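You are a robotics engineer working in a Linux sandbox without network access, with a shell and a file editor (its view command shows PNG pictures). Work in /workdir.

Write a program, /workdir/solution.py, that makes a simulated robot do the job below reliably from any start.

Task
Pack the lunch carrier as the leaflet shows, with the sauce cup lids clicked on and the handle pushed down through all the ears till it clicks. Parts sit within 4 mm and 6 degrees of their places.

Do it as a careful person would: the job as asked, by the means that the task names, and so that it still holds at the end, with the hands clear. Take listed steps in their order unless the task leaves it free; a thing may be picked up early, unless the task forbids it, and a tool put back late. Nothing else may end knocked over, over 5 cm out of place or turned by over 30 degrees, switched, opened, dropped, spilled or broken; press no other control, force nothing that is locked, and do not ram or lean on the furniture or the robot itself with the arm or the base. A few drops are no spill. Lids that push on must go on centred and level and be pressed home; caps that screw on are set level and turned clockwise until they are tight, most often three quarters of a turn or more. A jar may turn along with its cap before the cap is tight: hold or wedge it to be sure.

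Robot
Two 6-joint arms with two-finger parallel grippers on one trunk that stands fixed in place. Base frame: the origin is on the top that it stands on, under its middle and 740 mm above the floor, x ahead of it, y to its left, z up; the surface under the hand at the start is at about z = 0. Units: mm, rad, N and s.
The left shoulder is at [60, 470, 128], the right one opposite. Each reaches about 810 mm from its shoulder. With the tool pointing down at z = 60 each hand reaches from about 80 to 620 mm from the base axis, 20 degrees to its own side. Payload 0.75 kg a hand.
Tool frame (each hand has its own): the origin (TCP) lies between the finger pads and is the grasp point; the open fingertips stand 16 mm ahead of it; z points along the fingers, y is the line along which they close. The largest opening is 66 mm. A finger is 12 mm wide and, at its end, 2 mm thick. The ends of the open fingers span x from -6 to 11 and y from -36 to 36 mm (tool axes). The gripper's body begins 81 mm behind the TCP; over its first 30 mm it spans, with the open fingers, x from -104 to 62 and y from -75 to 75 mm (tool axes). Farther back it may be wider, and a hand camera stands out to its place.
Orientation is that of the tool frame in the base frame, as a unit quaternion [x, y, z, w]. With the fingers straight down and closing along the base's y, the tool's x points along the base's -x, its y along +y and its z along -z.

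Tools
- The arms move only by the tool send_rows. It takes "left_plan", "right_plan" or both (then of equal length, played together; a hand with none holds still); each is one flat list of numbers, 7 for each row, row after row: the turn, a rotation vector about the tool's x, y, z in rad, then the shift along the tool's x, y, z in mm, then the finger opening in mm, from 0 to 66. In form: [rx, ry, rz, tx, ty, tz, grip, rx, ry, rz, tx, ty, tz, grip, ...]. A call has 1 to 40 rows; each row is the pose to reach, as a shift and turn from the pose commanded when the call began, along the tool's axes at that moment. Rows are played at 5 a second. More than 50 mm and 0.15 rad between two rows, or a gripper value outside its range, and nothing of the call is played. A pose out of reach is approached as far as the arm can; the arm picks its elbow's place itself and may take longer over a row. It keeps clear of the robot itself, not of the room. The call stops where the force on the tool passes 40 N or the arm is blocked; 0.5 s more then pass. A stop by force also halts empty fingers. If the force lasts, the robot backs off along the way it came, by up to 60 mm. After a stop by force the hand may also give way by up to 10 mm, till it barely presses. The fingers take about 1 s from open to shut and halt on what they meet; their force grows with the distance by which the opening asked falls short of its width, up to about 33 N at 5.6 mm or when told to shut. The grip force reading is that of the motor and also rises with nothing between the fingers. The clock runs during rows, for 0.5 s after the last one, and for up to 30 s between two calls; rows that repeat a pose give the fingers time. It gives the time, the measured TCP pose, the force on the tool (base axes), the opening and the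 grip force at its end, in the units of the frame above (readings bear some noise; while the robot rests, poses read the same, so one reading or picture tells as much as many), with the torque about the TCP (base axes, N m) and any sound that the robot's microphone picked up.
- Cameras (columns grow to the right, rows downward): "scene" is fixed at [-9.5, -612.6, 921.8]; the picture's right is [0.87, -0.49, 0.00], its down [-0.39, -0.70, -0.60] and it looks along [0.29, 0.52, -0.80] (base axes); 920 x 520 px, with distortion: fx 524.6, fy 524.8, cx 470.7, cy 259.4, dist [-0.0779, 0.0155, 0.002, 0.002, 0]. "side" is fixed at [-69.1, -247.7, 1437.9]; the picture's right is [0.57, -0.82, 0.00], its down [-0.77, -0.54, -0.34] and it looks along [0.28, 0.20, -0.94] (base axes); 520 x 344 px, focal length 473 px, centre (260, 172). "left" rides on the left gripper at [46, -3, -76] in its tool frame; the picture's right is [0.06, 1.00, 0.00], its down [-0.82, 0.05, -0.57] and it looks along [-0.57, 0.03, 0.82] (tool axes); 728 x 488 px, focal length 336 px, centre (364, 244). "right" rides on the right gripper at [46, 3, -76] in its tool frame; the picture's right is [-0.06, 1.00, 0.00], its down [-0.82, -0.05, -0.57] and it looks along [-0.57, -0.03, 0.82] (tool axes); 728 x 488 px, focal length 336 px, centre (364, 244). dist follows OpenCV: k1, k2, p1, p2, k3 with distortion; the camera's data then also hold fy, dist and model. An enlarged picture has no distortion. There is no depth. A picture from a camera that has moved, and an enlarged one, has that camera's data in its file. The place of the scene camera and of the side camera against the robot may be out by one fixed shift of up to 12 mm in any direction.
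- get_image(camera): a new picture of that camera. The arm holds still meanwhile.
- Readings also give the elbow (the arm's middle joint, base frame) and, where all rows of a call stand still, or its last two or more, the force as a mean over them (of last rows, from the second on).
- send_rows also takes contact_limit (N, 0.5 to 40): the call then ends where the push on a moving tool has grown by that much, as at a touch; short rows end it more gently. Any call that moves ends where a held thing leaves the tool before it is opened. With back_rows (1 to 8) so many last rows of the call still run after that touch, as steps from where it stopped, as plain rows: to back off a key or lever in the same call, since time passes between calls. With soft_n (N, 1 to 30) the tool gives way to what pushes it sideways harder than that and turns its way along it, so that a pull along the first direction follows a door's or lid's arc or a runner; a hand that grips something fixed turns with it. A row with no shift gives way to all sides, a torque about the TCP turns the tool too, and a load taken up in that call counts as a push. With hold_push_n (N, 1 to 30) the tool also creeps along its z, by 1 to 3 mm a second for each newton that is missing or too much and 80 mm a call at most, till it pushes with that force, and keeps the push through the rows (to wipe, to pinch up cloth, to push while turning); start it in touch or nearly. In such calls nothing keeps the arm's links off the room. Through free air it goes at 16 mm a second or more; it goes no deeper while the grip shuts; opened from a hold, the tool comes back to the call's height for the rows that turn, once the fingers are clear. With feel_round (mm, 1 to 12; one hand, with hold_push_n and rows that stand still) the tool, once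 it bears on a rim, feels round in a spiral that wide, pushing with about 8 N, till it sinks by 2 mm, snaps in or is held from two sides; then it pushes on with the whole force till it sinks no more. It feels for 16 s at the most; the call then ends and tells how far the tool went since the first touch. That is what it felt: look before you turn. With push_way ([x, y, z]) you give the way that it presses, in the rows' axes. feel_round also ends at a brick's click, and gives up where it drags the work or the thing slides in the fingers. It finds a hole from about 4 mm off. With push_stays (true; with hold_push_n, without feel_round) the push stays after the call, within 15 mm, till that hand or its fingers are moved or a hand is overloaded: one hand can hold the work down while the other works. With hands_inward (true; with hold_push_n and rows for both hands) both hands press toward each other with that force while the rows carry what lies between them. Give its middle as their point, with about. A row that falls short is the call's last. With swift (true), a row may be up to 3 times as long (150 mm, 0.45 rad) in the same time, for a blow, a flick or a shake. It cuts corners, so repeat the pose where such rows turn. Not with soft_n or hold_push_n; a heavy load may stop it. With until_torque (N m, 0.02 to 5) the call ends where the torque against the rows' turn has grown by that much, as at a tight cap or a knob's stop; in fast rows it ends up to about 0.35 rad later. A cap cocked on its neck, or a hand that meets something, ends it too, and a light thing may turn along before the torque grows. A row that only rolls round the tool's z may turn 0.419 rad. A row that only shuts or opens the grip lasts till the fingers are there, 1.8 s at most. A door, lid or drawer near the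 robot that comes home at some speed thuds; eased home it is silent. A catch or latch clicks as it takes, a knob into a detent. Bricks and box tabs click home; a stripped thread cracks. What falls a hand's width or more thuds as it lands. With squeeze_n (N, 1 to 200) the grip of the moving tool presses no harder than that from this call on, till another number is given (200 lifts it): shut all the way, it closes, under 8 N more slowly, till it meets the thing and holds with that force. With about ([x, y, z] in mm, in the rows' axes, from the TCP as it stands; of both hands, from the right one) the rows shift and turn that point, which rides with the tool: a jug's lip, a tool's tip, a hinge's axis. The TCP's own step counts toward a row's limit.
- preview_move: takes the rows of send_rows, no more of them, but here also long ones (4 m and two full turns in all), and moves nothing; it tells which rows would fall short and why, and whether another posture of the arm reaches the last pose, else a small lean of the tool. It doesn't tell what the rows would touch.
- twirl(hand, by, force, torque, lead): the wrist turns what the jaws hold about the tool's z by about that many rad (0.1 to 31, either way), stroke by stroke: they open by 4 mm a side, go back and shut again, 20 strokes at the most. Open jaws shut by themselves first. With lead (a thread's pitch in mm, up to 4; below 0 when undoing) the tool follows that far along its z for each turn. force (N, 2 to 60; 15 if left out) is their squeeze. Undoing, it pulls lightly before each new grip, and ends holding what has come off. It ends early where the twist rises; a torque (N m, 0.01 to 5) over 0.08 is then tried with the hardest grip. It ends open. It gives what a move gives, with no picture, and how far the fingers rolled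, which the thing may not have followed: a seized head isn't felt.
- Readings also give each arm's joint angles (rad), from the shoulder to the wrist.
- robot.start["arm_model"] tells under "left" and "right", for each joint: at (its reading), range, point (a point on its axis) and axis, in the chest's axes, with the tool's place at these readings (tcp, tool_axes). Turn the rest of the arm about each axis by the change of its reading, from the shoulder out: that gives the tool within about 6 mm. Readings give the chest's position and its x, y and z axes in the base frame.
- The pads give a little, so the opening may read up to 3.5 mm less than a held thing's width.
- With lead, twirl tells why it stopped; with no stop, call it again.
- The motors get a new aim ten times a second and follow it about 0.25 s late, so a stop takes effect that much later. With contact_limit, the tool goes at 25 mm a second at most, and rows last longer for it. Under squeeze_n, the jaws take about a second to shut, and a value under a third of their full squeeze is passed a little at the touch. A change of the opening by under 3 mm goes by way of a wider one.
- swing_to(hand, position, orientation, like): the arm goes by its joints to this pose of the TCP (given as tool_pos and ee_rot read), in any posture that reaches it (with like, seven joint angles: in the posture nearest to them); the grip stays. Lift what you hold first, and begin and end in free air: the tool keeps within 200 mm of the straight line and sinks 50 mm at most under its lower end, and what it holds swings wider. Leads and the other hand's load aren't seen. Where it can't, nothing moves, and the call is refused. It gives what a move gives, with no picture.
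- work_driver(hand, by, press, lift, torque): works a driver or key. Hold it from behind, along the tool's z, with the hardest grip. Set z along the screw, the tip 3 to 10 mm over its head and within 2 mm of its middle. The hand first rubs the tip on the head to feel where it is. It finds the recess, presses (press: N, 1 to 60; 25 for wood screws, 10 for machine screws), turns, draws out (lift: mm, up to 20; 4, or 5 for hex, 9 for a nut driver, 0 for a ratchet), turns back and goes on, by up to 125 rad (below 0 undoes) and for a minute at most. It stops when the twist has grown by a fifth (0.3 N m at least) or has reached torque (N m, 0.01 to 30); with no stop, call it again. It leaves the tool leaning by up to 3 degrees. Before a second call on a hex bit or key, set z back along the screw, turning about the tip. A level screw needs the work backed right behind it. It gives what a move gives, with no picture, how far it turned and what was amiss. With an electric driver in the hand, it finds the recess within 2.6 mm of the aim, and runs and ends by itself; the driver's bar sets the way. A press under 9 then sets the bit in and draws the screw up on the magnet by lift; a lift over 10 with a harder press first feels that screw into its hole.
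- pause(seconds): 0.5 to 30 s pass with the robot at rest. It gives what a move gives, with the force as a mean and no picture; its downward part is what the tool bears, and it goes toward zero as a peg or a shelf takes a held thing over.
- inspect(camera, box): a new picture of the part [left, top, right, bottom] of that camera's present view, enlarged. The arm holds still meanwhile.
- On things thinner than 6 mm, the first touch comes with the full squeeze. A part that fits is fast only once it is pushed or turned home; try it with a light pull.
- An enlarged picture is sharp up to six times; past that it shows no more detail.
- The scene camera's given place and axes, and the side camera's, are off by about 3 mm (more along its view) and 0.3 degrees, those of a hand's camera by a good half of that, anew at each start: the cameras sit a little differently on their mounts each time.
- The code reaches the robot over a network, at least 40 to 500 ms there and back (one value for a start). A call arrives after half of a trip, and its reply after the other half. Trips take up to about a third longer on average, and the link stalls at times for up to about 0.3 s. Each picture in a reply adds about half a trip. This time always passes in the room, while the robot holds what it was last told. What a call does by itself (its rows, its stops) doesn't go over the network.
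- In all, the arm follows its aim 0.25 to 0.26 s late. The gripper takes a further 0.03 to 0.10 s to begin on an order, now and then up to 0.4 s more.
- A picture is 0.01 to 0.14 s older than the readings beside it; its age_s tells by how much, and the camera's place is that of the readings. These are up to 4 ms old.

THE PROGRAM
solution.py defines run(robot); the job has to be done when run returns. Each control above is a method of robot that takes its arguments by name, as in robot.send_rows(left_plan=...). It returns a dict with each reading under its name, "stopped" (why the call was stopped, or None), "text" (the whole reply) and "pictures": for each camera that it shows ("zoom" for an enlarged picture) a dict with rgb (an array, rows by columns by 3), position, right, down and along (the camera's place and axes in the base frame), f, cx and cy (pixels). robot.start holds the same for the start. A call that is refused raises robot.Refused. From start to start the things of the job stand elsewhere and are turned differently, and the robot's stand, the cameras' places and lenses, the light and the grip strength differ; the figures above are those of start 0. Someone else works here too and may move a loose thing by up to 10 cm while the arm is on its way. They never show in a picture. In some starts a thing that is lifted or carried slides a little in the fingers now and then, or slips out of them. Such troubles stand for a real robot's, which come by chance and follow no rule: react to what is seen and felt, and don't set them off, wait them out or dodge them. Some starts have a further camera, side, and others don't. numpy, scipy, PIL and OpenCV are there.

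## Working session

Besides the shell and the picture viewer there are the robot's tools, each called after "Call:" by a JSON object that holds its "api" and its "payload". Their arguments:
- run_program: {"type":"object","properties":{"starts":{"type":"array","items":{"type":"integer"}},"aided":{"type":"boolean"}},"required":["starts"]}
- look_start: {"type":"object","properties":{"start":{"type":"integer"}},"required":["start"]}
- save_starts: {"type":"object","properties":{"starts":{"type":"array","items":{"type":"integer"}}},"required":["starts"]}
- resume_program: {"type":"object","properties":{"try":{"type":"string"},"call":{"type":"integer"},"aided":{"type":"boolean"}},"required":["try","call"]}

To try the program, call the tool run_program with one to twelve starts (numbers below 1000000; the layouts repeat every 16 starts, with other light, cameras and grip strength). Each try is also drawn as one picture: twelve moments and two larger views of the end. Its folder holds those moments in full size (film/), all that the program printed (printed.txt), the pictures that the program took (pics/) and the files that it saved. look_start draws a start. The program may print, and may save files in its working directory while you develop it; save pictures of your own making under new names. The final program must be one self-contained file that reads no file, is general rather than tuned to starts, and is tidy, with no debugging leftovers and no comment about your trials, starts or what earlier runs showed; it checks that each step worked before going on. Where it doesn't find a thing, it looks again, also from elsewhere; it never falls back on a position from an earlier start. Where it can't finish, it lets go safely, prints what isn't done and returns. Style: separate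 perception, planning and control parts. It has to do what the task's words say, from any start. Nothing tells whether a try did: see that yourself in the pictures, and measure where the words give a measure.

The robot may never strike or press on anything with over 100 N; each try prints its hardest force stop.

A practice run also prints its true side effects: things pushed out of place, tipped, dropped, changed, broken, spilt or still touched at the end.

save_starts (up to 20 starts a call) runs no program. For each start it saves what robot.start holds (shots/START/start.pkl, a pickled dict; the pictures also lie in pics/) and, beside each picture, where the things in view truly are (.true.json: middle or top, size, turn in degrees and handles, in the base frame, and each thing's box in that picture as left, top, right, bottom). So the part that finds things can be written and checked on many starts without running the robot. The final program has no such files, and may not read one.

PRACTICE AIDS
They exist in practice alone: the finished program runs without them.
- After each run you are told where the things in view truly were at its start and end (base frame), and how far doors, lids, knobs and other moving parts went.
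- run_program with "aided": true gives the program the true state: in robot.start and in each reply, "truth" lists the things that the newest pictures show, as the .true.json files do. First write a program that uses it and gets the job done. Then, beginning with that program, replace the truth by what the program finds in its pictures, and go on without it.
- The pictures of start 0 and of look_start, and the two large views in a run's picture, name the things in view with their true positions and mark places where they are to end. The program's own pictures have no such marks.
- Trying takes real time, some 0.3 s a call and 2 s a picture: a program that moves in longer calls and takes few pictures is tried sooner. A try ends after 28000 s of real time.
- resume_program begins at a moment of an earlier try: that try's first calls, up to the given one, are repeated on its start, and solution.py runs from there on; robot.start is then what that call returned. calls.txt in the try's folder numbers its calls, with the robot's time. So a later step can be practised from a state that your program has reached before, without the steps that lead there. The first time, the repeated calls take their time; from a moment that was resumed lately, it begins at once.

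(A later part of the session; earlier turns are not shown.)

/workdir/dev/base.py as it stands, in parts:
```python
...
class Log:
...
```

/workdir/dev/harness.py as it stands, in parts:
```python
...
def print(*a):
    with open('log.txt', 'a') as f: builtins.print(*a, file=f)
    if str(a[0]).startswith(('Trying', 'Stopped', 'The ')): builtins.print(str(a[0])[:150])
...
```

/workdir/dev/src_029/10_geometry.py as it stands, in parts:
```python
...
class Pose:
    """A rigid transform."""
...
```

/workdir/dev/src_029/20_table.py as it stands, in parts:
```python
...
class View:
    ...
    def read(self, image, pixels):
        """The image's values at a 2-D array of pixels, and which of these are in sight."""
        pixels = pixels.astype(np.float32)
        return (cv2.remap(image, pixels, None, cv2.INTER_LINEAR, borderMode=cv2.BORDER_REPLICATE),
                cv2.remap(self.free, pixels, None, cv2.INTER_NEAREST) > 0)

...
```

```bash
cd /workdir && ls runs/030_start52; for s in 52 55 47 41 34; do echo == $s; grep -E "SIDE|HOLD|DROP|TROUBLE|Trying" runs/030_start$s/log.txt | cut -c1-150 | head -40; done
```

```text
calls.txt
film
film.png
log.pkl
log.txt
pics
printed.txt
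solution.py
state0.pkl
state100.pkl
state113.pkl
state115.pkl
state144.pkl
state168.pkl
state183.pkl
state216.pkl
state247.pkl
state255.pkl
state289.pkl
state315.pkl
state33.pkl
state350.pkl
state377.pkl
state411.pkl
state446.pkl
state47.pkl
state473.pkl
state49.pkl
state500.pkl
state533.pkl
state564.pkl
state83.pkl
state98.pkl
== 52
HOLD 0 Roll  z 4.0 lean None width 29.7 | true tilt 1 z 17.0 # 46
   TROUBLE ('stopped in row 11 (right hand): the held thing left the tool; the commanded pose is now the measured one',) ['pack', 'drop', 'g', 'go', '
Trying again: stopped in row 11 (right hand): the held thing left the tool; the commanded pose is now the measured one
SIDE fit47 v2 [41. 46. 91. 51.] true tilt 128 z 19.0
   TROUBLE ('stopped in row 7 (right hand): the force on the tool passed its limit at 44 N (the readings are from after the stop); the commanded pose 
Trying again: stopped in row 7 (right hand): the force on the tool passed its limit at 44 N (the readings are from after the stop); the commanded pose
SIDE fit59 v2 [46. 65. 40. 94.] true tilt 128 z 19.0
   TROUBLE ('stopped in row 9 (right hand): the force on the tool passed its limit at 44 N (the readings are from after the stop); the commanded pose 
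Trying again: stopped in row 9 (right hand): the force on the tool passed its limit at 44 N (the readings are from after the stop); the commanded pose
SIDE fit71 v2 [46. 66. 39. 86.] true tilt 128 z 19.0
HOLD 0 RollOnBevel -0.7 z 4.0 lean None width 27.1 | true tilt 128 z 19.0 # 133
SIDE fit87 v2 [97. 49. 70. 47.] true tilt 180 z 13.0
HOLD 0 Roll  z 0.0 lean None width 29.7 | true tilt 180 z 13.0 # 162
DROP 0 -0.7 [ 362. -274.   40.]
HOLD 1 Roll  z 0.0 lean None width 29.7 | true tilt 0 z 13.0 # 178
DROP 1 0.8 [ 189.6 -274.4   32.7]
SIDE fit140 v2 [50. 66. 92. 63.] true tilt 42 z 14.0
HOLD 0 RollOnBevel 0.7 z 0.0 lean None width 27.7 | true tilt 42 z 14.0 # 237
SIDE fit156 v2 [17. 23. 15. 13.] true tilt 0 z 13.0
   TROUBLE ('the spring roll is not to be seen',) ['adv2', 'advance', 'advance', 'pack', 'take_hold', 'examine']
Trying again: the spring roll is not to be seen
SIDE fit181 v2 [94. 51. 56. 57.] true tilt 0 z 13.0
HOLD 0 Roll  z 0.0 lean None width 29.7 | true tilt 0 z 13.0 # 310
DROP 0 0.8 [ 314. -514.   40.]
SIDE fit197 v3 [35. 82. 50. 52.] true tilt 96 z 22.0
HOLD 1 RollOnEdge  z 4.6 lean None width 28.4 | true tilt 96 z 22.0 # 338
SIDE fit213 v3 [97.  4.  6. 32.] true tilt 96 z 22.0
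HOLD 1 Roll  z -0.0 lean None width 29.7 | true tilt 96 z 22.0 # 372
DROP 1 0.8 [ 200.  -314.1   21.4]
SIDE fit246 v3 [58. 59. 92. 50.] true tilt 42 z 14.0
HOLD 0 RollOnBevel 0.7 z 0.0 lean None width 27.7 | true tilt 42 z 14.0 # 436
SIDE fit262 v3 [89. 41. 57. 66.] true tilt 0 z 13.0
HOLD 0 Roll  z 0.0 lean None width 29.7 | true tilt 0 z 13.0 # 468
DROP 0 0.7 [ 206. -586.   40.]
SIDE fit278 v3 [86. 41. 57. 59.] true tilt 0 z 13.0
HOLD 1 Roll  z 0.0 lean None width 29.7 | true tilt 0 z 13.0 # 495
DROP 1 0.0 [ 203.4 -307.4   30.1]
SIDE fit311 v2 [86. 64. 66. 60.] true tilt 0 z 13.0
HOLD 0 Roll  z 0.0 lean None width 29.7 | true tilt 0 z 13.0 # 555
SIDE fit327 v3 [86. 40. 47. 61.] true tilt 5 z 19.0
== 55
HOLD 0 Roll  z 0.0 lean None width 29.9 | true tilt 0 z 13.0 # 46
DROP 0 0.7 [ 278. -538.    4.]
HOLD 1 Roll  z 4.0 lean None width 29.9 | true tilt 0 z 17.0 # 62
DROP 1 -0.7 [ 245.8 -333.9   33.5]
SIDE fit55 v2 [79. 52. 56. 58.] true tilt 0 z 13.0
HOLD 0 Roll  z 0.0 lean None width 29.9 | true tilt 0 z 13.0 # 122
DROP 0 0.8 [ 290. -526.    4.]
SIDE fit71 v2 [81. 42. 56. 49.] true tilt 8 z 17.0
HOLD 1 Roll  z 5.7 lean None width 29.9 | true tilt 8 z 17.0 # 145
DROP 1 -0.8 [ 245.4 -332.7   14.3]
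SIDE fit104 v2 [67. 46. 95. 69.] true tilt 42 z 14.0
HOLD 0 RollOnBevel 0.7 z 0.0 lean None width 27.8 | true tilt 42 z 14.0 # 204
SIDE fit120 v3 [90. 41. 64. 53.] true tilt 0 z 13.0
HOLD 0 Roll  z 0.0 lean None width 29.9 | true tilt 0 z 13.0 # 237
DROP 0 0.7 [ 398. -586.    5.]
SIDE fit136 v3 [66. 39. 40. 41.] true tilt 11 z 18.0
HOLD 1 Roll  z 4.6 lean None width 29.9 | true tilt 11 z 18.0 # 264
   TROUBLE ('stopped in row 18 (right hand): the held thing left the tool; the commanded pose is now the measured one',) ['advance', 'pack', 'drop', '
Trying again: stopped in row 18 (right hand): the held thing left the tool; the commanded pose is now the measured one
SIDE fit167 v2 [89. 55. 76. 56.] true tilt 180 z 13.0
   TROUBLE ('a pose is out of reach',) ['take_hold', 'approach', 'g', 'go', 'follow', 'play']
Trying again: a pose is out of reach
SIDE fit179 v2 [86. 59. 61. 44.] true tilt 180 z 13.0
   TROUBLE ('a pose is out of reach',) ['take_hold', 'approach', 'g', 'go', 'follow', 'play']
Trying again: a pose is out of reach
SIDE fit191 v2 [91. 61. 59. 75.] true tilt 180 z 13.0
   TROUBLE ('a pose is out of reach',) ['take_hold', 'approach', 'g', 'go', 'follow', 'play']
Trying again: a pose is out of reach
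SIDE fit203 v2 [79. 58. 71. 54.] true tilt 180 z 13.0
   TROUBLE ('a pose is out of reach',) ['pack', 'take_hold', 'g', 'go', 'follow', 'play']
Trying again: a pose is out of reach
SIDE fit219 v2 [93. 59. 66. 59.] true tilt 180 z 13.0
   TROUBLE ('a pose is out of reach',) ['take_hold', 'approach', 'g', 'go', 'follow', 'play']
Trying again: a pose is out of reach
SIDE fit231 v2 [84. 57. 71. 56.] true tilt 180 z 13.0
   TROUBLE ('a pose is out of reach',) ['take_hold', 'approach', 'g', 'go', 'follow', 'play']
Trying again: a pose is out of reach
SIDE fit243 v2 [91. 66. 62. 73.] true tilt 180 z 13.0
   TROUBLE ('a pose is out of reach',) ['take_hold', 'approach', 'g', 'go', 'follow', 'play']
Trying again: a pose is out of reach
== 47
HOLD 0 Roll  z 0.0 lean None width 29.7 | true tilt 0 z 13.0 # 46
DROP 0 -0.7 [ 314. -358.   40.]
HOLD 1 Roll  z 0.0 lean None width 29.7 | true tilt 0 z 13.0 # 61
DROP 1 0.8 [ 206.8 -104.9   39.3]
SIDE fit55 v3 [62. 54. 62. 93.] true tilt 42 z 14.0
HOLD 0 RollOnBevel -0.7 z 0.0 lean None width 27.7 | true tilt 42 z 14.0 # 124
SIDE fit71 v3 [92. 43. 54. 56.] true tilt 0 z 13.0
HOLD 0 Roll  z 0.0 lean None width 29.7 | true tilt 0 z 13.0 # 158
DROP 0 0.7 [ 290. -454.   40.]
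SIDE fit87 v3 [96. 40. 58. 46.] true tilt 0 z 17.0
HOLD 1 Roll  z 4.0 lean None width 29.7 | true tilt 0 z 17.0 # 185
DROP 1 0.7 [ 334.2 -179.8   20.5]
SIDE fit120 v3 [51. 55. 95. 46.] true tilt 138 z 14.0
   TROUBLE ('the right hand does not get at the spring roll',) ['advance', 'advance', 'pack', 'take_hold', 'approach', 'face']
Trying again: the right hand does not get at the spring roll
SIDE fit145 v3 [51. 59. 97. 45.] true tilt 138 z 14.0
   TROUBLE ('the right hand does not get at the spring roll',) ['advance', 'advance', 'pack', 'take_hold', 'approach', 'face']
Trying again: the right hand does not get at the spring roll
SIDE fit170 v3 [50. 50. 91. 50.] true tilt 138 z 14.0
   TROUBLE ('the right hand does not get at the spring roll',) ['advance', 'advance', 'pack', 'take_hold', 'approach', 'face']
Trying again: the right hand does not get at the spring roll
SIDE fit195 v3 [51. 54. 95. 56.] true tilt 138 z 14.0
   TROUBLE ('the right hand does not get at the spring roll',) ['advance', 'advance', 'pack', 'take_hold', 'approach', 'face']
Trying again: the right hand does not get at the spring roll
SIDE fit220 v3 [51. 52. 95. 48.] true tilt 138 z 14.0
   TROUBLE ('the right hand does not get at the spring roll',) ['advance', 'advance', 'pack', 'take_hold', 'approach', 'face']
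Trying again: the right hand does not get at the spring roll
SIDE fit245 v3 [50. 56. 96. 52.] true tilt 138 z 14.0
   TROUBLE ('the right hand does not get at the spring roll',) ['advance', 'advance', 'pack', 'take_hold', 'approach', 'face']
Trying again: the right hand does not get at the spring roll
SIDE fit270 v3 [55. 58. 97. 55.] true tilt 138 z 14.0
   TROUBLE ('the right hand does not get at the spring roll',) ['advance', 'advance', 'pack', 'take_hold', 'approach', 'face']
Trying again: the right hand does not get at the spring roll
SIDE fit295 v3 [54. 50. 96. 45.] true tilt 138 z 14.0
   TROUBLE ('the right hand does not get at the spring roll',) ['advance', 'advance', 'pack', 'take_hold', 'approach', 'face']
Trying again: the right hand does not get at the spring roll
SIDE fit320 v3 [52. 63. 96. 56.] true tilt 138 z 14.0
   TROUBLE ('the right hand does not get at the spring roll',) ['advance', 'advance', 'pack', 'take_hold', 'approach', 'face']
Trying again: the right hand does not get at the spring roll
SIDE fit345 v3 [49. 56. 93. 56.] true tilt 138 z 14.0
== 41
HOLD 0 Roll  z 0.0 lean None width 29.6 | true tilt 0 z 13.0 # 46
   TROUBLE ('stopped in row 10 (right hand): the held thing left the tool; the commanded pose is now the measured one',) ['pack', 'drop', 'g', 'go', '
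Trying again: stopped in row 10 (right hand): the held thing left the tool; the commanded pose is now the measured one
SIDE fit47 v3 [53. 59. 97. 47.] true tilt 42 z 14.0
HOLD 0 RollOnBevel 0.7 z 0.0 lean None width 27.7 | true tilt 42 z 14.0 # 108
SIDE fit63 v3 [14. 40. 11. 43.] true tilt 0 z 13.0
   TROUBLE ('the spring roll is not to be seen',) ['advance', 'advance', 'pack', 'take_hold', 'approach', 'find']
Trying again: the spring roll is not to be seen
SIDE fit90 v3 [96. 45. 61. 59.] true tilt 0 z 13.0
HOLD 0 Roll  z 0.0 lean None width 29.6 | true tilt 0 z 13.0 # 196
DROP 0 -0.7 [ 302. -622.    5.]
HOLD 1 Roll  z 4.0 lean None width 30.0 | true tilt 0 z 17.0 # 214
DROP 1 -0.8 [ 191.6 -223.3   28. ]
   TROUBLE ('not to be seen: spring roll',) ['work', 'work', 'adv2', 'advance', 'advance', 'survey']
Trying again: not to be seen: spring roll
SIDE fit168 v3 [60. 45. 49. 96.] true tilt 44 z 19.0
HOLD 0 RollOnBevel -0.7 z 5.5 lean None width 27.7 | true tilt 44 z 19.0 # 313
SIDE fit184 v3 [93. 35. 60. 64.] true tilt 8 z 17.0
HOLD 0 Roll  z 4.4 lean None width 29.6 | true tilt 8 z 17.0 # 345
DROP 0 0.8 [ 374. -550.    5.]
SIDE fit200 v3 [53. 19. 32. 24.] true tilt 0 z 13.0
HOLD 1 Roll  z 0.0 lean None width 29.6 | true tilt 0 z 13.0 # 383
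   TROUBLE ('the right arm does not reach that far',) ['advance', 'advance', 'pack', 'drop', 'travel', 'route']
Trying again: the right arm does not reach that far
SIDE fit226 v3 [95. 41. 61. 59.] true tilt 0 z 13.0
HOLD 1 Roll  z 0.0 lean None width 29.6 | true tilt 0 z 13.0 # 415
DROP 1 0.0 [ 291.1 -298.3   34.7]
SIDE fit259 v3 [56. 49. 52. 94.] true tilt 42 z 14.0
HOLD 0 RollOnBevel -0.7 z 0.0 lean None width 27.7 | true tilt 42 z 14.0 # 479
SIDE fit275 v3 [94. 42. 66. 53.] true tilt 0 z 13.0
HOLD 0 Roll  z 0.0 lean None width 29.6 | true tilt 0 z 13.0 # 513
DROP 0 0.7 [ 374. -502.    4.]
SIDE fit291 v2 [41. 52. 55. 75.] true tilt 43 z 19.0
HOLD 1 RollOnBevel -0.7 z 1.7 lean None width 28.1 | true tilt 43 z 19.0 # 539
SIDE fit307 v3 [52. 28. 40. 33.] true tilt 10 z 17.0
HOLD 1 Roll  z 3.2 lean None width 30.0 | true tilt 10 z 17.0 # 580
DROP 1 0.0 [ 204.4 -264.4   19.4]
SIDE fit340 v3 [91. 40. 58. 59.] true tilt 0 z 13.0
HOLD 0 Roll  z 0.0 lean None width 29.6 | true tilt 0 z 13.0 # 643
SIDE fit356 v3 [63. 47. 77. 61.] true tilt 42 z 18.0
== 34
HOLD 0 Roll  z 0.0 lean None width 29.8 | true tilt 0 z 13.0 # 46
DROP 0 -0.7 [ 398. -622.    5.]
HOLD 1 Roll  z 0.0 lean None width 29.8 | true tilt 0 z 13.0 # 62
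DROP 1 0.7 [ 199.7 -225.    18.9]
SIDE fit67 v3 [95. 41. 59. 57.] true tilt 180 z 13.0
HOLD 0 Roll  z 2.9 lean None width 29.8 | true tilt 180 z 13.0 # 126
DROP 0 0.7 [ 386. -514.   40.]
SIDE fit83 v3 [61. 56. 64. 99.] true tilt 42 z 14.0
HOLD 1 RollOnBevel -0.7 z 0.0 lean None width 27.7 | true tilt 42 z 14.0 # 154
SIDE fit99 v3 [91. 43. 55. 50.] true tilt 0 z 13.0
HOLD 1 Roll  z 0.0 lean None width 29.8 | true tilt 0 z 13.0 # 186
DROP 1 0.0 [ 250.2 -185.    18.2]
SIDE fit132 v2 [97. 53. 49. 59.] true tilt 6 z 20.0
HOLD 0 Roll  z 8.1 lean None width 29.8 | true tilt 6 z 20.0 # 249
DROP 0 0.7 [ 326. -634.   40.]
SIDE fit148 v3 [93. 41. 61. 53.] true tilt 180 z 13.0
HOLD 1 Roll  z 0.0 lean None width 29.8 | true tilt 180 z 13.0 # 277
DROP 1 0.0 [ 256.6 -186.6   27. ]
   TROUBLE ('not to be seen: spring roll',) ['work', 'work', 'adv2', 'advance', 'advance', 'survey']
Trying again: not to be seen: spring roll
SIDE fit216 v3 [82. 38. 59. 68.] true tilt 180 z 17.0
HOLD 0 Roll  z 4.0 lean None width 29.8 | true tilt 180 z 17.0 # 377
SIDE fit232 v3 [52. 23. 25. 40.] true tilt 0 z 13.0
HOLD 1 Roll  z 0.0 lean None width 29.8 | true tilt 0 z 13.0 # 414
```

```bash
cd /workdir && cat dev/harness.py dev/base.py | cut -c1-220
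```

```text
import pickle, time, traceback, os, io
np.set_printoptions(suppress=True, linewidth=200, precision=1)
import builtins
def print(*a):
    with open('log.txt', 'a') as f: builtins.print(*a, file=f)
    if str(a[0]).startswith(('Trying', 'Stopped', 'The ')): builtins.print(str(a[0])[:150])
class Spy:
    def __init__(s, robot):
        s._r = robot; s.start = robot.start; s.Refused = robot.Refused; s.n = 0; s.log = []; s.truth = robot.start.get('truth'); s.t = 0; s.last = None
    def __getattr__(s, name):
        f = getattr(s._r, name)
        def call(**kw):
            s.n += 1
            r = f(**kw); d = dict(r); d.pop('pictures', None)
            s.log.append((s.n, name, kw, d)); s.t = r.get('time', s.t)
            if 'time' in r: s.last = r
            if r.get('pictures') and r.get('truth'): s.truth = r['truth']
            odd = [l for l in r['text'].split('\n') if l and not l.startswith(('time', 'left_', 'right_', 'chest', 'left joints', 'right joints', 'truth'))]
            if odd and not r.get('pictures'): print('   #%d' % s.n, ' | '.join(odd)[:300])
            return r
        return call
import zlib; IDS = {}; SPY = None; VIEWS = []; FITS = []
def P(p): return '%s yaw %.1f tilt %s' % (p.p, np.degrees(p.yaw), np.degrees(p.R[:2, 2]))
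def view_id(v):
    key = zlib.crc32(np.ascontiguousarray(v.rgb[::7, ::7]))
    if key not in IDS:
        IDS[key] = len(VIEWS)
        VIEWS.append(dict(rgb=cv2.imencode('.png', v.rgb)[1].ravel(), f=v.focal, c=v.centre, p=v.pose.p, R=v.pose.R, free=cv2.imencode('.png', v.free)[1].ravel(), wood=v.wood, n=SPY.n, truth=SPY.truth))
    return IDS[key]
_fit = fit_outline
def fit_outline(shape, pose, views, spread, *a, **k):
    out = _fit(shape, pose, views, spread, *a, **k)
    FITS.append(dict(shape=(type(shape).__name__, dict(shape.__dict__)), pose=(pose.p, pose.R), out=(out[0].p, out[0].R), views=[(view_id(v), v.pose.p, v.pose.R) for v in views], spread=spread, a=a, k=k, share=out[1], n=
    d = pose.twist_to(out[0])
    if len(views) < 8: print('   fit%d %s v%d share %.2f moved %s %s -> %s' % (len(FITS) - 1, type(shape).__name__, len(views), out[1], d[:3], np.degrees(d[3:]), out[0].p))
    return out
def traced(cls, name, after):
    f = getattr(cls, name)
    def g(self, *a, **k):
        r = f(self, *a, **k); after(self, r, *a, **k); return r
    setattr(cls, name, g)
def held(arm):
    if not arm.held: return ''
    tr = ' '.join('%s%s/%d/%d' % (t['name'][:2], [int(c) for c in t['centre']], t['yaw'], t['tilt']) for t in (SPY.last.get('truth') or []) if t['name'].endswith('tin') or t['name'] == 'carrier handle') if 'handle' in ar
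    return ' held ' + P(arm.held.place.inv @ arm.pose @ arm.held.grip) + ' F %s ' % SPY.last[arm.side + '_wrist_force'] + tr
traced(Arm, 'go', lambda s, r, *g, **k: print('   go #%d miss %s%s' % (SPY.n, s.miss(g[-1]), held(s))))
traced(Arm, 'grip', lambda s, r, *a, **k: print('   grip #%d %s width %.1f force %.1f' % (SPY.n, s.side, s.width, SPY.last[s.side + '_grip_force'])))
traced(Arm, 'press', lambda s, r, *a, **k: print('   press #%d %.0f %s' % (SPY.n, a[0], held(s))))
_adapt = Arm.adapt; ADAPT = []
def adapt(s, goal, way, before):
    ADAPT.append(dict(n=SPY.n, side=s.side, goal=goal, way=way, before=before, q=s.q, aim=s.aim, load=s.load, surprise=s.surprise.copy(), held=s.held and s.held.name)); _adapt(s, goal, way, before)
Arm.adapt = adapt
_learn = Calibration.learn; LEARN = []
def learn(s, q, cam, cov):
    d = s.expect_camera(q)[0].twist_to(cam); LEARN.append((s.chain.shoulder[1] > 0, q, cam.p, cam.R, cov, d, SPY.n)); _learn(s, q, cam, cov)
Calibration.learn = learn
class Pk(pickle.Pickler):
    def persistent_id(s, o):
        if isinstance(o, Spy): return 'robot'
        if isinstance(o, type) and globals().get(o.__name__) is o and o.__module__ == Pose.__module__: return o.__name__
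class Un(pickle.Unpickler):
    def persistent_load(s, i): return SPY if i == 'robot' else G[i]
G = dict(globals())
def report(job):
    tr = SPY.truth or []
    base = [t for t in tr if t['name'] == job.scene.top.name]
    if base:
        B = Pose.flat(base[0]['centre'][:2] + [0], np.radians(base[0]['yaw']))
        print('  TRUE', '; '.join('%s %s yaw %.0f tilt %s' % (t['name'], B.inv @ t['centre'], np.degrees(wrap(np.radians(t['yaw']) - B.yaw, np.pi)), t.get('tilt')) for t in tr if np.hypot(*(B.inv @ t['centre'])[:2]) < 70
    B = job.scene.top.pose.raised(-job.scene.top.pose.p[2])
    print('  SEEN', '; '.join('%s %s yaw %.1f' % (p.name, (B.inv @ p.pose).p, np.degrees(wrap(p.pose.yaw - B.yaw, np.pi))) for p in job.scene.parts if p.packed))
_advance = Job.advance; _run = run
class Enough(BaseException): pass
def advance(job):
    job.count = i = getattr(job, 'count', -1) + 1
    for a in job.arms:
        if a.view: a.view.tones = {}
    Pk(open('state%d.pkl' % SPY.n, 'wb')).dump((job, SPY.n))
    todo = job.scene.to_do(); k = job.scene.in_order.index(todo[0]) + 1 if todo else 0
    what = 'recover' if job.troubled else 'survey' if job.scene.missing() else '%d %s' % (k, todo[0].name)
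    if k > LAST and what[0].isdigit(): raise Enough
    print('STEP %s after call %d t=%.0f cpu %.0f' % (what, SPY.n, SPY.t, time.process_time())); STEPS.append(what.split()[0][:3])
    _advance(job)
    if job.scene.top.pose: report(job)
Job.advance = advance; STEPS = []
def trouble_init(s, *a):
    Exception.__init__(s, *a); print('   TROUBLE', a, [f.name for f in traceback.extract_stack()[-7:-1]])
Trouble.__init__ = trouble_init
_work = Job.work
def work(job):
    try: _work(job)
    except Exception: print(traceback.format_exc()); raise
Job.work = work
def run(robot):
    global SPY, Job
    SPY = Spy(robot); t0 = time.time()
    try:
        if RESUME:
            job, SPY.n = Un(open('/workdir/runs/%s/state%d.pkl' % RESUME, 'rb')).load()
            Job.__init__ = lambda s, r: s.__dict__.update(job.__dict__)
        _run(SPY)
    except Enough: pass
    finally:
        builtins.print(' '.join(STEPS), '| calls', SPY.n, 'real', int(time.time() - t0))
        pickle.dump(dict(log=SPY.log, views=VIEWS, fits=FITS, learn=LEARN, adapt=ADAPT), open('log.pkl', 'wb'))
import sys
import sys, time, glob, pickle; sys.path.insert(0, 'dev')
exec(''.join(open(f).read() for f in sorted(glob.glob('src/*.py'))))
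np.set_printoptions(suppress=True, linewidth=200, precision=2)
def mkview(d):
    rgb = d['rgb'] if d['rgb'].ndim == 3 else cv2.imdecode(d['rgb'], 1)
    v = View(dict(rgb=rgb, f=d['f'][0], fy=d['f'][1], cx=d['c'][0] + .5, cy=d['c'][1] + .5, position=d['p'], right=d['R'][:, 0], down=d['R'][:, 1], along=d['R'][:, 2]))
    v.free = d['free'] if d['free'].shape == rgb.shape[:2] else cv2.imdecode(d['free'], 0); v.wood = d['wood']; return v
def loadsv(n):
    vs, tr = pickle.load(open('dev/sv_%s.pkl' % n, 'rb')); return [mkview(d) for d in vs], tr
def sheet(ims, cols, path='view/a.png'):
    ims = [im if im.ndim == 3 else np.dstack([im] * 3) for im in ims]
    h = max(i.shape[0] for i in ims); w = max(i.shape[1] for i in ims)
    ims = [np.pad(i, ((0, h - i.shape[0] + 2), (0, w - i.shape[1] + 2), (0, 0))) for i in ims]
    while len(ims) % cols: ims.append(ims[0] * 0)
    cv2.imwrite(path, np.clip(np.vstack([np.hstack(ims[i:i + cols]) for i in range(0, len(ims), cols)]), 0, 255).astype(np.uint8)[..., ::-1])
def draw(v, shape, pose, size=260, base=None, reach=2.5, margin=1.35):
    c = pose @ (0, 0, shape.height / 2); px = v.project(c); r = margin * max(shape.radius, shape.height / 2) * v.focal[0] / max((v.pose.inv @ c)[2], 20)
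    if (v.pose.inv @ c)[2] < 20 or (px < -r / 3).any() or (px > v.size + r / 3).any(): return None
    r = min(r, 400)
    k = size / 2 / r; M = np.array([[k, 0, size / 2 - k * px[0]], [0, k, size / 2 - k * px[1]]])
    src = v.rgb if base is None else np.dstack([np.clip(tone(v, base) * 200, 0, 255).astype(np.uint8)] * 3)
    im = cv2.warpAffine(src, M, (size, size), flags=cv2.INTER_CUBIC)
    if hasattr(shape, 'outline'):
        for e in shape.outline(pose.inv @ v.pose.p):
            if not len(e.points): continue
            w = pose @ e.points; w = w + e.swell * unit(np.cross(w - v.pose.p, e.tangents @ pose.R.T))
            for q in v.project(w): cv2.circle(im, tuple(int(a) for a in np.clip((M[:, :2] @ q + M[:, 2]) * 16, -1e6, 1e6)), 10, (0, 255, 0), -1, cv2.LINE_AA, 4)
    return im
class Log:
    def __init__(s, run):
        s.__dict__ = pickle.load(open(glob.glob('runs/%s*' % run.replace('_', '_start') if '_' not in run else 'runs/' + run.replace('_', '_start'))[0] + '/log.pkl', 'rb'))
    def view(s, i): return mkview(s.views[i])
    def fit(s, i):
        f = s.fits[i]; sh = object.__new__(globals()[f['shape'][0]]); sh.__dict__.update(f['shape'][1]); vs = []
        for j, p, R in f['views']: v = s.view(j); v.pose = Pose(p, R); v.id = j; vs.append(v)
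        return sh, Pose(*f['pose']), Pose(*f['out']), vs, f
def label(im, t):
    im = np.ascontiguousarray(im); cv2.putText(im, t, (3, 14), 0, 0.5, (255, 0, 255), 1, cv2.LINE_AA); return im
```

```bash
cd /workdir && grep -n "" runs/030_start52/log.txt | sed -n '/STEP/p;/TROUBLE/p' | cut -c1-330 | head -14; awk '/after call 83/,/after call 100/' runs/030_start52/log.txt | cut -c1-200 | grep -v "fit[0-9]" | head -30
```

```text
1:STEP survey after call 0 t=0 cpu 0
4:STEP 1 teal tin after call 33 t=44 cpu 19
18:   TROUBLE ('stopped in row 11 (right hand): the held thing left the tool; the commanded pose is now the measured one',) ['pack', 'drop', 'g', 'go', 'follow', 'play']
22:STEP recover after call 47 t=88 cpu 20
27:STEP survey after call 49 t=92 cpu 20
30:STEP 1 teal tin after call 83 t=140 cpu 24
45:   TROUBLE ('stopped in row 7 (right hand): the force on the tool passed its limit at 44 N (the readings are from after the stop); the commanded pose is now the measured one',) ['take_hold', 'approach', 'g', 'go', 'follow', 'play']
49:STEP recover after call 98 t=165 cpu 24
56:STEP 1 teal tin after call 100 t=168 cpu 24
78:   TROUBLE ('stopped in row 9 (right hand): the force on the tool passed its limit at 44 N (the readings are from after the stop); the commanded pose is now the measured one',) ['take_hold', 'approach', 'g', 'go', 'follow', 'play']
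82:STEP recover after call 113 t=192 cpu 25
89:STEP 1 teal tin after call 115 t=195 cpu 25
148:STEP 1 teal tin after call 144 t=250 cpu 26
197:STEP 1 teal tin after call 168 t=296 cpu 27
STEP 1 teal tin after call 83 t=140 cpu 24
   #98 stops so far: 1, the hardest at 44 N | stopped in row 7 (right hand): the force on the tool passed its limit at 44 N (the readings are from after the stop); the commanded pose is now the measur
   TROUBLE ('stopped in row 7 (right hand): the force on the tool passed its limit at 44 N (the readings are from after the stop); the commanded pose is now the measured one',) ['take_hold', 'approach
Trying again: stopped in row 7 (right hand): the force on the tool passed its limit at 44 N (the readings are from after the stop); the commanded pose is now the measured one
  TRUE teal tin [ 0.  0. 26.] yaw 0 tilt 0
  SEEN 
STEP recover after call 98 t=165 cpu 24
   #99 stops so far: 1, the hardest at 44 N
   grip #99 right width 66.0 force 0.0
   #100 stops so far: 1, the hardest at 44 N
   go #100 miss [-0.  -0.3  0.6]
  TRUE teal tin [ 0.  0. 26.] yaw 0 tilt 0
  SEEN 
STEP 1 teal tin after call 100 t=168 cpu 24
```

```bash
cd /workdir && cat src/30_parts.py | sed -n '/^class Shape/,/^class Tin/p;/^class Roll/,/^class TinLid/p;/^UPSETS/,$p'
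```

```text
class Shape:
    """What a kind of part looks like. Its origin is the middle of its foot.

    score() tells where a map at the height level, with cells step mm wide, shows it (above least);
    outline() gives the edges that a camera sees from a place in the part's own frame, and enough is
    the share of them that has to agree with the pictures."""

    step, least, enough = 2.0, 0.4, 0.35
    round = clicks = False
    foot = 0.0
    play_in_hand = (3, 1.0, 3, 0.04, 0.08, 0.02)

    def hull(self):
        return rod(0 * UP, self.height * UP, self.radius)

    def columns(self):
        """Upright cylinders that enclose the part, as rows of x, y, top and radius."""
        return np.array([[0, 0, self.height, self.radius]])

    def feet(self):
        """The points that have to be over their places when the part is set down."""
        return np.outer([0] if self.round else [-1, 1], (self.radius, 0, 0))

    def like_turns(self):
        """Turns about the upright that leave it as it is."""
        return np.radians(np.arange(0, 360, 15 if self.round else 180))

    def fit(self, pose, views, *how):
        return fit_outline(self, pose, views, *how)

    def turn(self, pose, views):
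        return pose

    def rest(self, pose, views):
        return pose


class Tin(Shape):
class Roll(Shape):
    """A spring roll; its x axis runs along it."""

    radius, height, level = 38.0, 25.0, 14.0
    play_in_hand = (3, 0.2, 2, 1e-4, 0.05, 0.003)
    TONE, DISH = "crust", 4.0
    BODY = spindle([(10, 15), (31, 14.8), (35.5, 13), (38, 6)], 12.5, 25 / 30)

    def columns(self):
        return np.array([[x, 0, self.height, 17] for x in (-24, 0, 24)])

    def score(self, chart):
        return chart.bar(chart.tone(self.TONE), 68, 22, 8)

    def outline(self, eye):
        return [Edge.silhouette(self.BODY, eye, self.TONE)]

    def rest(self, pose, views):
        """The pose at the height of what the roll lies on: the pale dish or the table."""
        beside = pose @ Edge.strokes([[(-25, y, 0), (25, y, 0)] for y in (-28, 28)], "").points
        reads = [view.read(tone(view, "pale"), view.project(beside)[None]) for view in views]
        pale = sum(values[seen].sum() for values, seen in reads) > 0.3 * sum(seen.sum() for _, seen in reads)
        return pose.raised(self.DISH * pale - pose.p[2])

    def fit(self, pose, views, *how):
        """Allows for a roll that is propped up on the rim of the dish."""
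        lying, share, covariance = fit_outline(self, pose, views, *how)
        free, best, _ = fit_outline(self, lying, views, (4, 4, 3, 0.02, 0.05, 0.06))
        propped = best > share + 0.1 and free.p[2] > lying.p[2]
        return Pose.flat(free.p, free.yaw) if propped else lying, max(share, best), covariance


class RollOnEdge(Roll):
    height, level = 30.0, 17.0
    BODY = (Roll.BODY - 12.5 * UP)[:, [0, 2, 1]] + 15 * UP


class RollOnBevel(Roll):
    """A roll that has come to rest rolled by this angle, between its flat side and its edge."""

    height, level = 28.0, 16.0

    def __init__(self, rolled):
        self.rolled = rolled
        self.BODY = Pose(13.6 * UP, rot((rolled, 0, 0))) @ (Roll.BODY - 12.5 * UP)

    def like_turns(self):
        return [0.0]


class PackedRoll(Roll):
    TONE = "golden"
    BODY = spindle([(10, 15), (31, 14.8), (36, 12.5)], 12.5, 25 / 30)
    rest, fit = Shape.rest, Shape.fit


class Handle(Shape):
    """The carrier's handle; its origin lies between the tips of its legs and its x axis runs through them."""

    radius, height, level, least, foot, clicks = 66.0, 194.0, 184.5, 0.35, 10.0, True
    SEAT = 19.0
    GRIP = spindle([(0, 9.5), (25, 9.2), (52, 7.5)], level)

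    LEGS = np.array([[(x + dx, sign * y, z) for y, z in ((2, 0), (7, 15), (7, 184)) for sign in (-1, 1)
                      for dx in (-1.25, 1.25)] for x in (-64.75, 64.75)])
    BAR = np.array([(x, y, z) for x in (-63.5, 63.5) for y in (-7, 7) for z in (153.5, 156)])

    def hull(self):
        return np.array([(x, y, z) for x in (-66, 66) for y in (-7, 7) for z in (0, 100, self.height)], float)

    def columns(self):
        return np.array([[x, 0, self.height, 16] for x in np.linspace(-56, 56, 6)])

    def score(self, chart):
        return chart.bar(chart.tone("rosewood"), 104, 15, 8)

    def outline(self, eye):
        return [Edge.silhouette(self.GRIP, eye, "rosewood")]


class WholeHandle(Handle):
    """The handle with its legs, which mirror their surroundings and show only by their edges."""

    def steel(self, eye):
        return [Edge.silhouette(body, eye, "contrast", 90, line=0.5, least=0.1) for body in (*self.LEGS, self.BAR)]

    def outline(self, eye):
        return super().outline(eye) + self.steel(eye)

    def swing(self, pose, views):
        """The pose swung about the grip to where the legs show best."""
        pivot = UP * self.level
        swings = rot(np.radians([(x, y, 0) for x in np.arange(-12, 12.1, 0.3) for y in np.arange(-6, 6.1, 0.2)]))
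        score = 0.0
        for view in views:
            points = np.vstack([edge.points for edge in self.steel(pose.inv @ view.pose.p)[:2]])
            swung = pose @ ((points - pivot) @ swings.transpose(0, 2, 1) + pivot)
            values, seen = view.read(tone(view, "contrast"), view.project(swung))
            score += (np.minimum(values, 1.0) * seen).sum(1)
        return pose @ Pose(pivot, swings[np.argmax(score)]) @ Pose(-pivot)


UPSETS = {Cup: (LyingCup(), UpturnedCup()), Roll: (RollOnEdge(), RollOnBevel(0.7), RollOnBevel(-0.7))}
UPSETS = {Cup: (LyingCup(), UpturnedCup()), Roll: (RollOnEdge(), RollOnBevel(0.7), RollOnBevel(-0.7))}




def candidates(shape, views, area=WORK_AREA, foot=0.0):
def candidates(shape, views, area=WORK_AREA, foot=0.0):
    """Poses at which the pictures show the shape, each with its score, the likeliest first."""
    """Poses at which the pictures show the shape, each with its score, the likeliest first."""
    chart = Map(views, area, foot + shape.level, shape.step)
    chart = Map(views, area, foot + shape.level, shape.step)
    score, turns = shape.score(chart)
    score, turns = shape.score(chart)
    x, y = chart.grid[..., 0], chart.grid[..., 1]
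    x, y = chart.grid[..., 0], chart.grid[..., 1]
    score = score * ((x > area[0]) & (x < area[1]) & (y > area[2]) & (y < area[3]))
    score = score * ((x > area[0]) & (x < area[1]) & (y > area[2]) & (y < area[3]))
    found = []
    found = []
    while score.max() > shape.least:
    while score.max() > shape.least:
        at = np.unravel_index(score.argmax(), score.shape)
        at = np.unravel_index(score.argmax(), score.shape)
        found.append((score[at], Pose.flat((x[at], y[at], foot), 0.0 if turns is None else turns[at])))
        found.append((score[at], Pose.flat((x[at], y[at], foot), 0.0 if turns is None else turns[at])))
        score = score * (np.hypot(x - x[at], y - y[at]) > shape.radius)
        score = score * (np.hypot(x - x[at], y - y[at]) > shape.radius)
    return found
    return found
```

```bash
cd /workdir && sed -n 30,48p runs/030_start52/log.txt | cut -c1-170; cat > dev/t31.py <<'E'
exec(open('dev/base.py').read())
L = Log('030_52')
for n, name, kw, r in L.log:
    if 84 <= n <= 100 or 111 <= n <= 133:
        if 'right_tool_pos' in r and name == 'send_rows': print(n, name, r['right_tool_pos'], r['right_wrist_force'], np.round(r['right_joint angles'], 2), np.degrees(Pose((0,0,0), Rotation.from_quat(r['right_ee_rot']).as_matrix()).yaw).round())
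T = {}
for n, name, kw, r in L.log:
    if n < 98:
        for t in r.get('truth') or []: T[t['name'] + str(round(t['centre'][0], -1) if 'roll' in t['name'] or 'cup' in t['name'] else '')] = t
for k, t in T.items(): print(k, t.get('centre'), t.get('yaw'), t.get('tilt'), t.get('size'))
E
python3 dev/t31.py
```

```text
STEP 1 teal tin after call 83 t=140 cpu 24
   fit47 Roll v2 share 0.37 moved [1.9 0.9 0. ] [ 0.   0.  -3.1] -> [ 324.7 -206.6    4. ]
   fit48 Roll v2 share 0.41 moved [-0.9 -0.3  1.1] [0.6 2.9 0.7] -> [ 323.9 -206.9    5.1]
   fit49 RollOnEdge v2 share 0.46 moved [2.3 0.9 0. ] [ 0.   0.  -2.4] -> [ 325.1 -206.6    4. ]
   fit50 RollOnEdge v2 share 0.46 moved [-0.3 -0.2  1.4] [ 1.1 -0.6  0.1] -> [ 324.8 -206.8    5.4]
   fit51 RollOnBevel v2 share 0.59 moved [ 1.9  0.7 -0. ] [0.  0.  0.4] -> [ 324.7 -206.8    4. ]
   fit52 RollOnBevel v2 share 0.91 moved [-2.2 -0.2  2.7] [0.4 9.9 0.7] -> [ 322.5 -207.     6.7]
   fit53 RollOnBevel v2 share 0.51 moved [ 1.6  0.5 -0. ] [ 0.  -0.   0.5] -> [ 324.4 -207.     4. ]
   fit54 RollOnBevel v2 share 0.49 moved [0.9 0.2 2.2] [ 0.8 -2.7  0.9] -> [ 325.3 -206.8    6.2]
   fit55 RollOnBevel v2 share 0.59 moved [ 1.9  0.7 -0. ] [0.  0.  0.4] -> [ 324.7 -206.8    4. ]
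   fit56 RollOnBevel v2 share 0.91 moved [-2.2 -0.2  2.7] [0.4 9.9 0.7] -> [ 322.5 -207.     6.7]
SIDE fit47 v2 [41. 46. 91. 51.] true tilt 128 z 19.0
   fit57 RollOnBevel v1 share 0.80 moved [ 2.3  0.1 -0. ] [-0.   0.  -0.3] -> [ 324.8 -206.8    4. ]
   fit58 RollOnBevel v1 share 0.86 moved [-1.  0. -1.] [0.1 4.5 0.1] -> [ 323.8 -206.8    3. ]
   #98 stops so far: 1, the hardest at 44 N | stopped in row 7 (right hand): the force on the tool passed its limit at 44 N (the readings are from after the stop); the co
   TROUBLE ('stopped in row 7 (right hand): the force on the tool passed its limit at 44 N (the readings are from after the stop); the commanded pose is now the measured 
Trying again: stopped in row 7 (right hand): the force on the tool passed its limit at 44 N (the readings are from after the stop); the commanded pose is now the measured
  TRUE teal tin [ 0.  0. 26.] yaw 0 tilt 0
  SEEN 
84 send_rows [430.5, -221.7, 256.7] [-4.0, -1.4, -2.2] [ 0.53  0.05  0.    1.46  0.13  1.27 -2.31] -20.0
87 send_rows [299.9, -277.8, 137.7] [0.6, 1.4, 4.0] [ 0.6  -0.41  0.    2.37  0.18  0.7  -1.81] -47.0
91 send_rows [350.7, -229.4, 154.7] [-7.2, -6.4, -3.4] [ 0.67  0.09  0.    1.7   0.04  1.36 -1.63] -49.0
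95 send_rows [351.4, -228.9, 157.7] [-0.8, -0.4, -5.2] [ 0.67  0.1   0.    1.69  0.04  1.37 -1.64] -48.0
98 send_rows [363.4, -219.6, 145.1] [-4.2, -4.3, 0.4] [ 0.68  0.09  0.    1.75  0.03  1.22 -1.62] -49.0
99 send_rows [364.0, -219.0, 145.0] [3.0, 0.8, 1.6] [ 0.68  0.09  0.    1.75  0.03  1.21 -1.62] -49.0
100 send_rows [359.8, -222.2, 190.3] [0.3, -0.8, -6.1] [ 0.68  0.04  0.    1.66  0.03  1.35 -1.62] -49.0
113 send_rows [362.6, -210.8, 123.5] [-0.6, -0.9, 0.0] [0.7  0.11 0.   1.79 0.03 1.12 1.53] 131.0
114 send_rows [362.1, -211.2, 123.7] [-1.0, -1.2, -0.4] [0.7  0.11 0.   1.79 0.03 1.13 1.53] 131.0
115 send_rows [357.1, -216.3, 169.6] [-0.5, -0.6, -5.3] [0.69 0.05 0.   1.7  0.03 1.28 1.54] 131.0
116 send_rows [268.4, -280.4, 119.3] [3.8, 4.1, 2.2] [ 0.68 -0.58  0.    2.66  0.24  0.34  1.34] 132.0
120 send_rows [312.4, -232.2, 149.9] [-4.7, -6.0, -3.0] [ 0.73 -0.15  0.    2.02  0.05  1.04  1.56] 132.0
124 send_rows [332.4, -210.2, 158.7] [-7.0, -6.9, -3.7] [0.74 0.09 0.   1.7  0.04 1.37 1.58] 131.0
127 send_rows [344.1, -217.8, 77.5] [0.2, 2.1, 4.9] [0.71 0.19 0.   1.85 0.04 1.12 1.53] 132.0
130 send_rows [344.4, -217.7, 76.2] [0.2, 1.5, 3.5] [0.71 0.19 0.   1.85 0.04 1.11 1.53] 132.0
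131 send_rows [344.1, -218.5, 56.0] [0.3, 3.1, 4.5] [0.71 0.22 0.   1.89 0.04 1.05 1.52] 132.0
132 send_rows [345.0, -218.7, 37.2] [-0.2, 1.6, 4.2] [0.7  0.25 0.   1.91 0.04 0.99 1.52] 132.0
133 send_rows [344.4, -219.5, 35.3] [-1.8, 1.4, 3.8] [0.7  0.26 0.   1.91 0.04 0.99 1.52] 132.0
teal tin [243.0, -42.0, 26.0] -76.0 0 [139.0, 120.0, 52.0]
cream tin [219.0, 134.0, 26.0] 91.0 0 [139.0, 120.0, 52.0]
yellow tin [426.0, 83.0, 26.0] 68.0 0 [139.0, 120.0, 52.0]
tin lid [485.0, -368.0, 17.0] -55.0 0 [120.0, 120.0, 34.0]
sauce cup330.0 [328.0, 353.0, 16.0] 160.0 0 [43.0, 43.0, 31.0]
spring roll280.0 [283.0, -377.0, 13.0] 29.0 0 [76.0, 30.0, 25.0]
sauce cup360.0 [358.0, 279.0, 16.0] 91.0 0 [43.0, 43.0, 31.0]
spring roll300.0 [302.0, -228.0, 17.0] 110.0 0 [76.0, 30.0, 25.0]
sauce cup lid490.0 [487.0, 298.0, 6.0] -100.0 0 [50.0, 50.0, 12.0]
sauce cup lid170.0 [173.0, 264.0, 6.0] -145.0 0 [50.0, 50.0, 12.0]
carrier handle [427.0, -125.0, 107.0] -113.0 2 [132.0, 19.0, 194.0]
square dish [266.0, -257.0, 4.0] -87.0 0 [130.0, 130.0, 8.0]
leaflet [652.0, 253.0, 133.0] -87.0 0 [420.0, 193.0, 265.0]
handle holder [429.0, -126.0, 25.0] -113.0 0 [180.0, 70.0, 50.0]
spring roll340.0 [344.0, -217.0, 19.0] 136.0 128 [76.0, 30.0, 25.0]
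```

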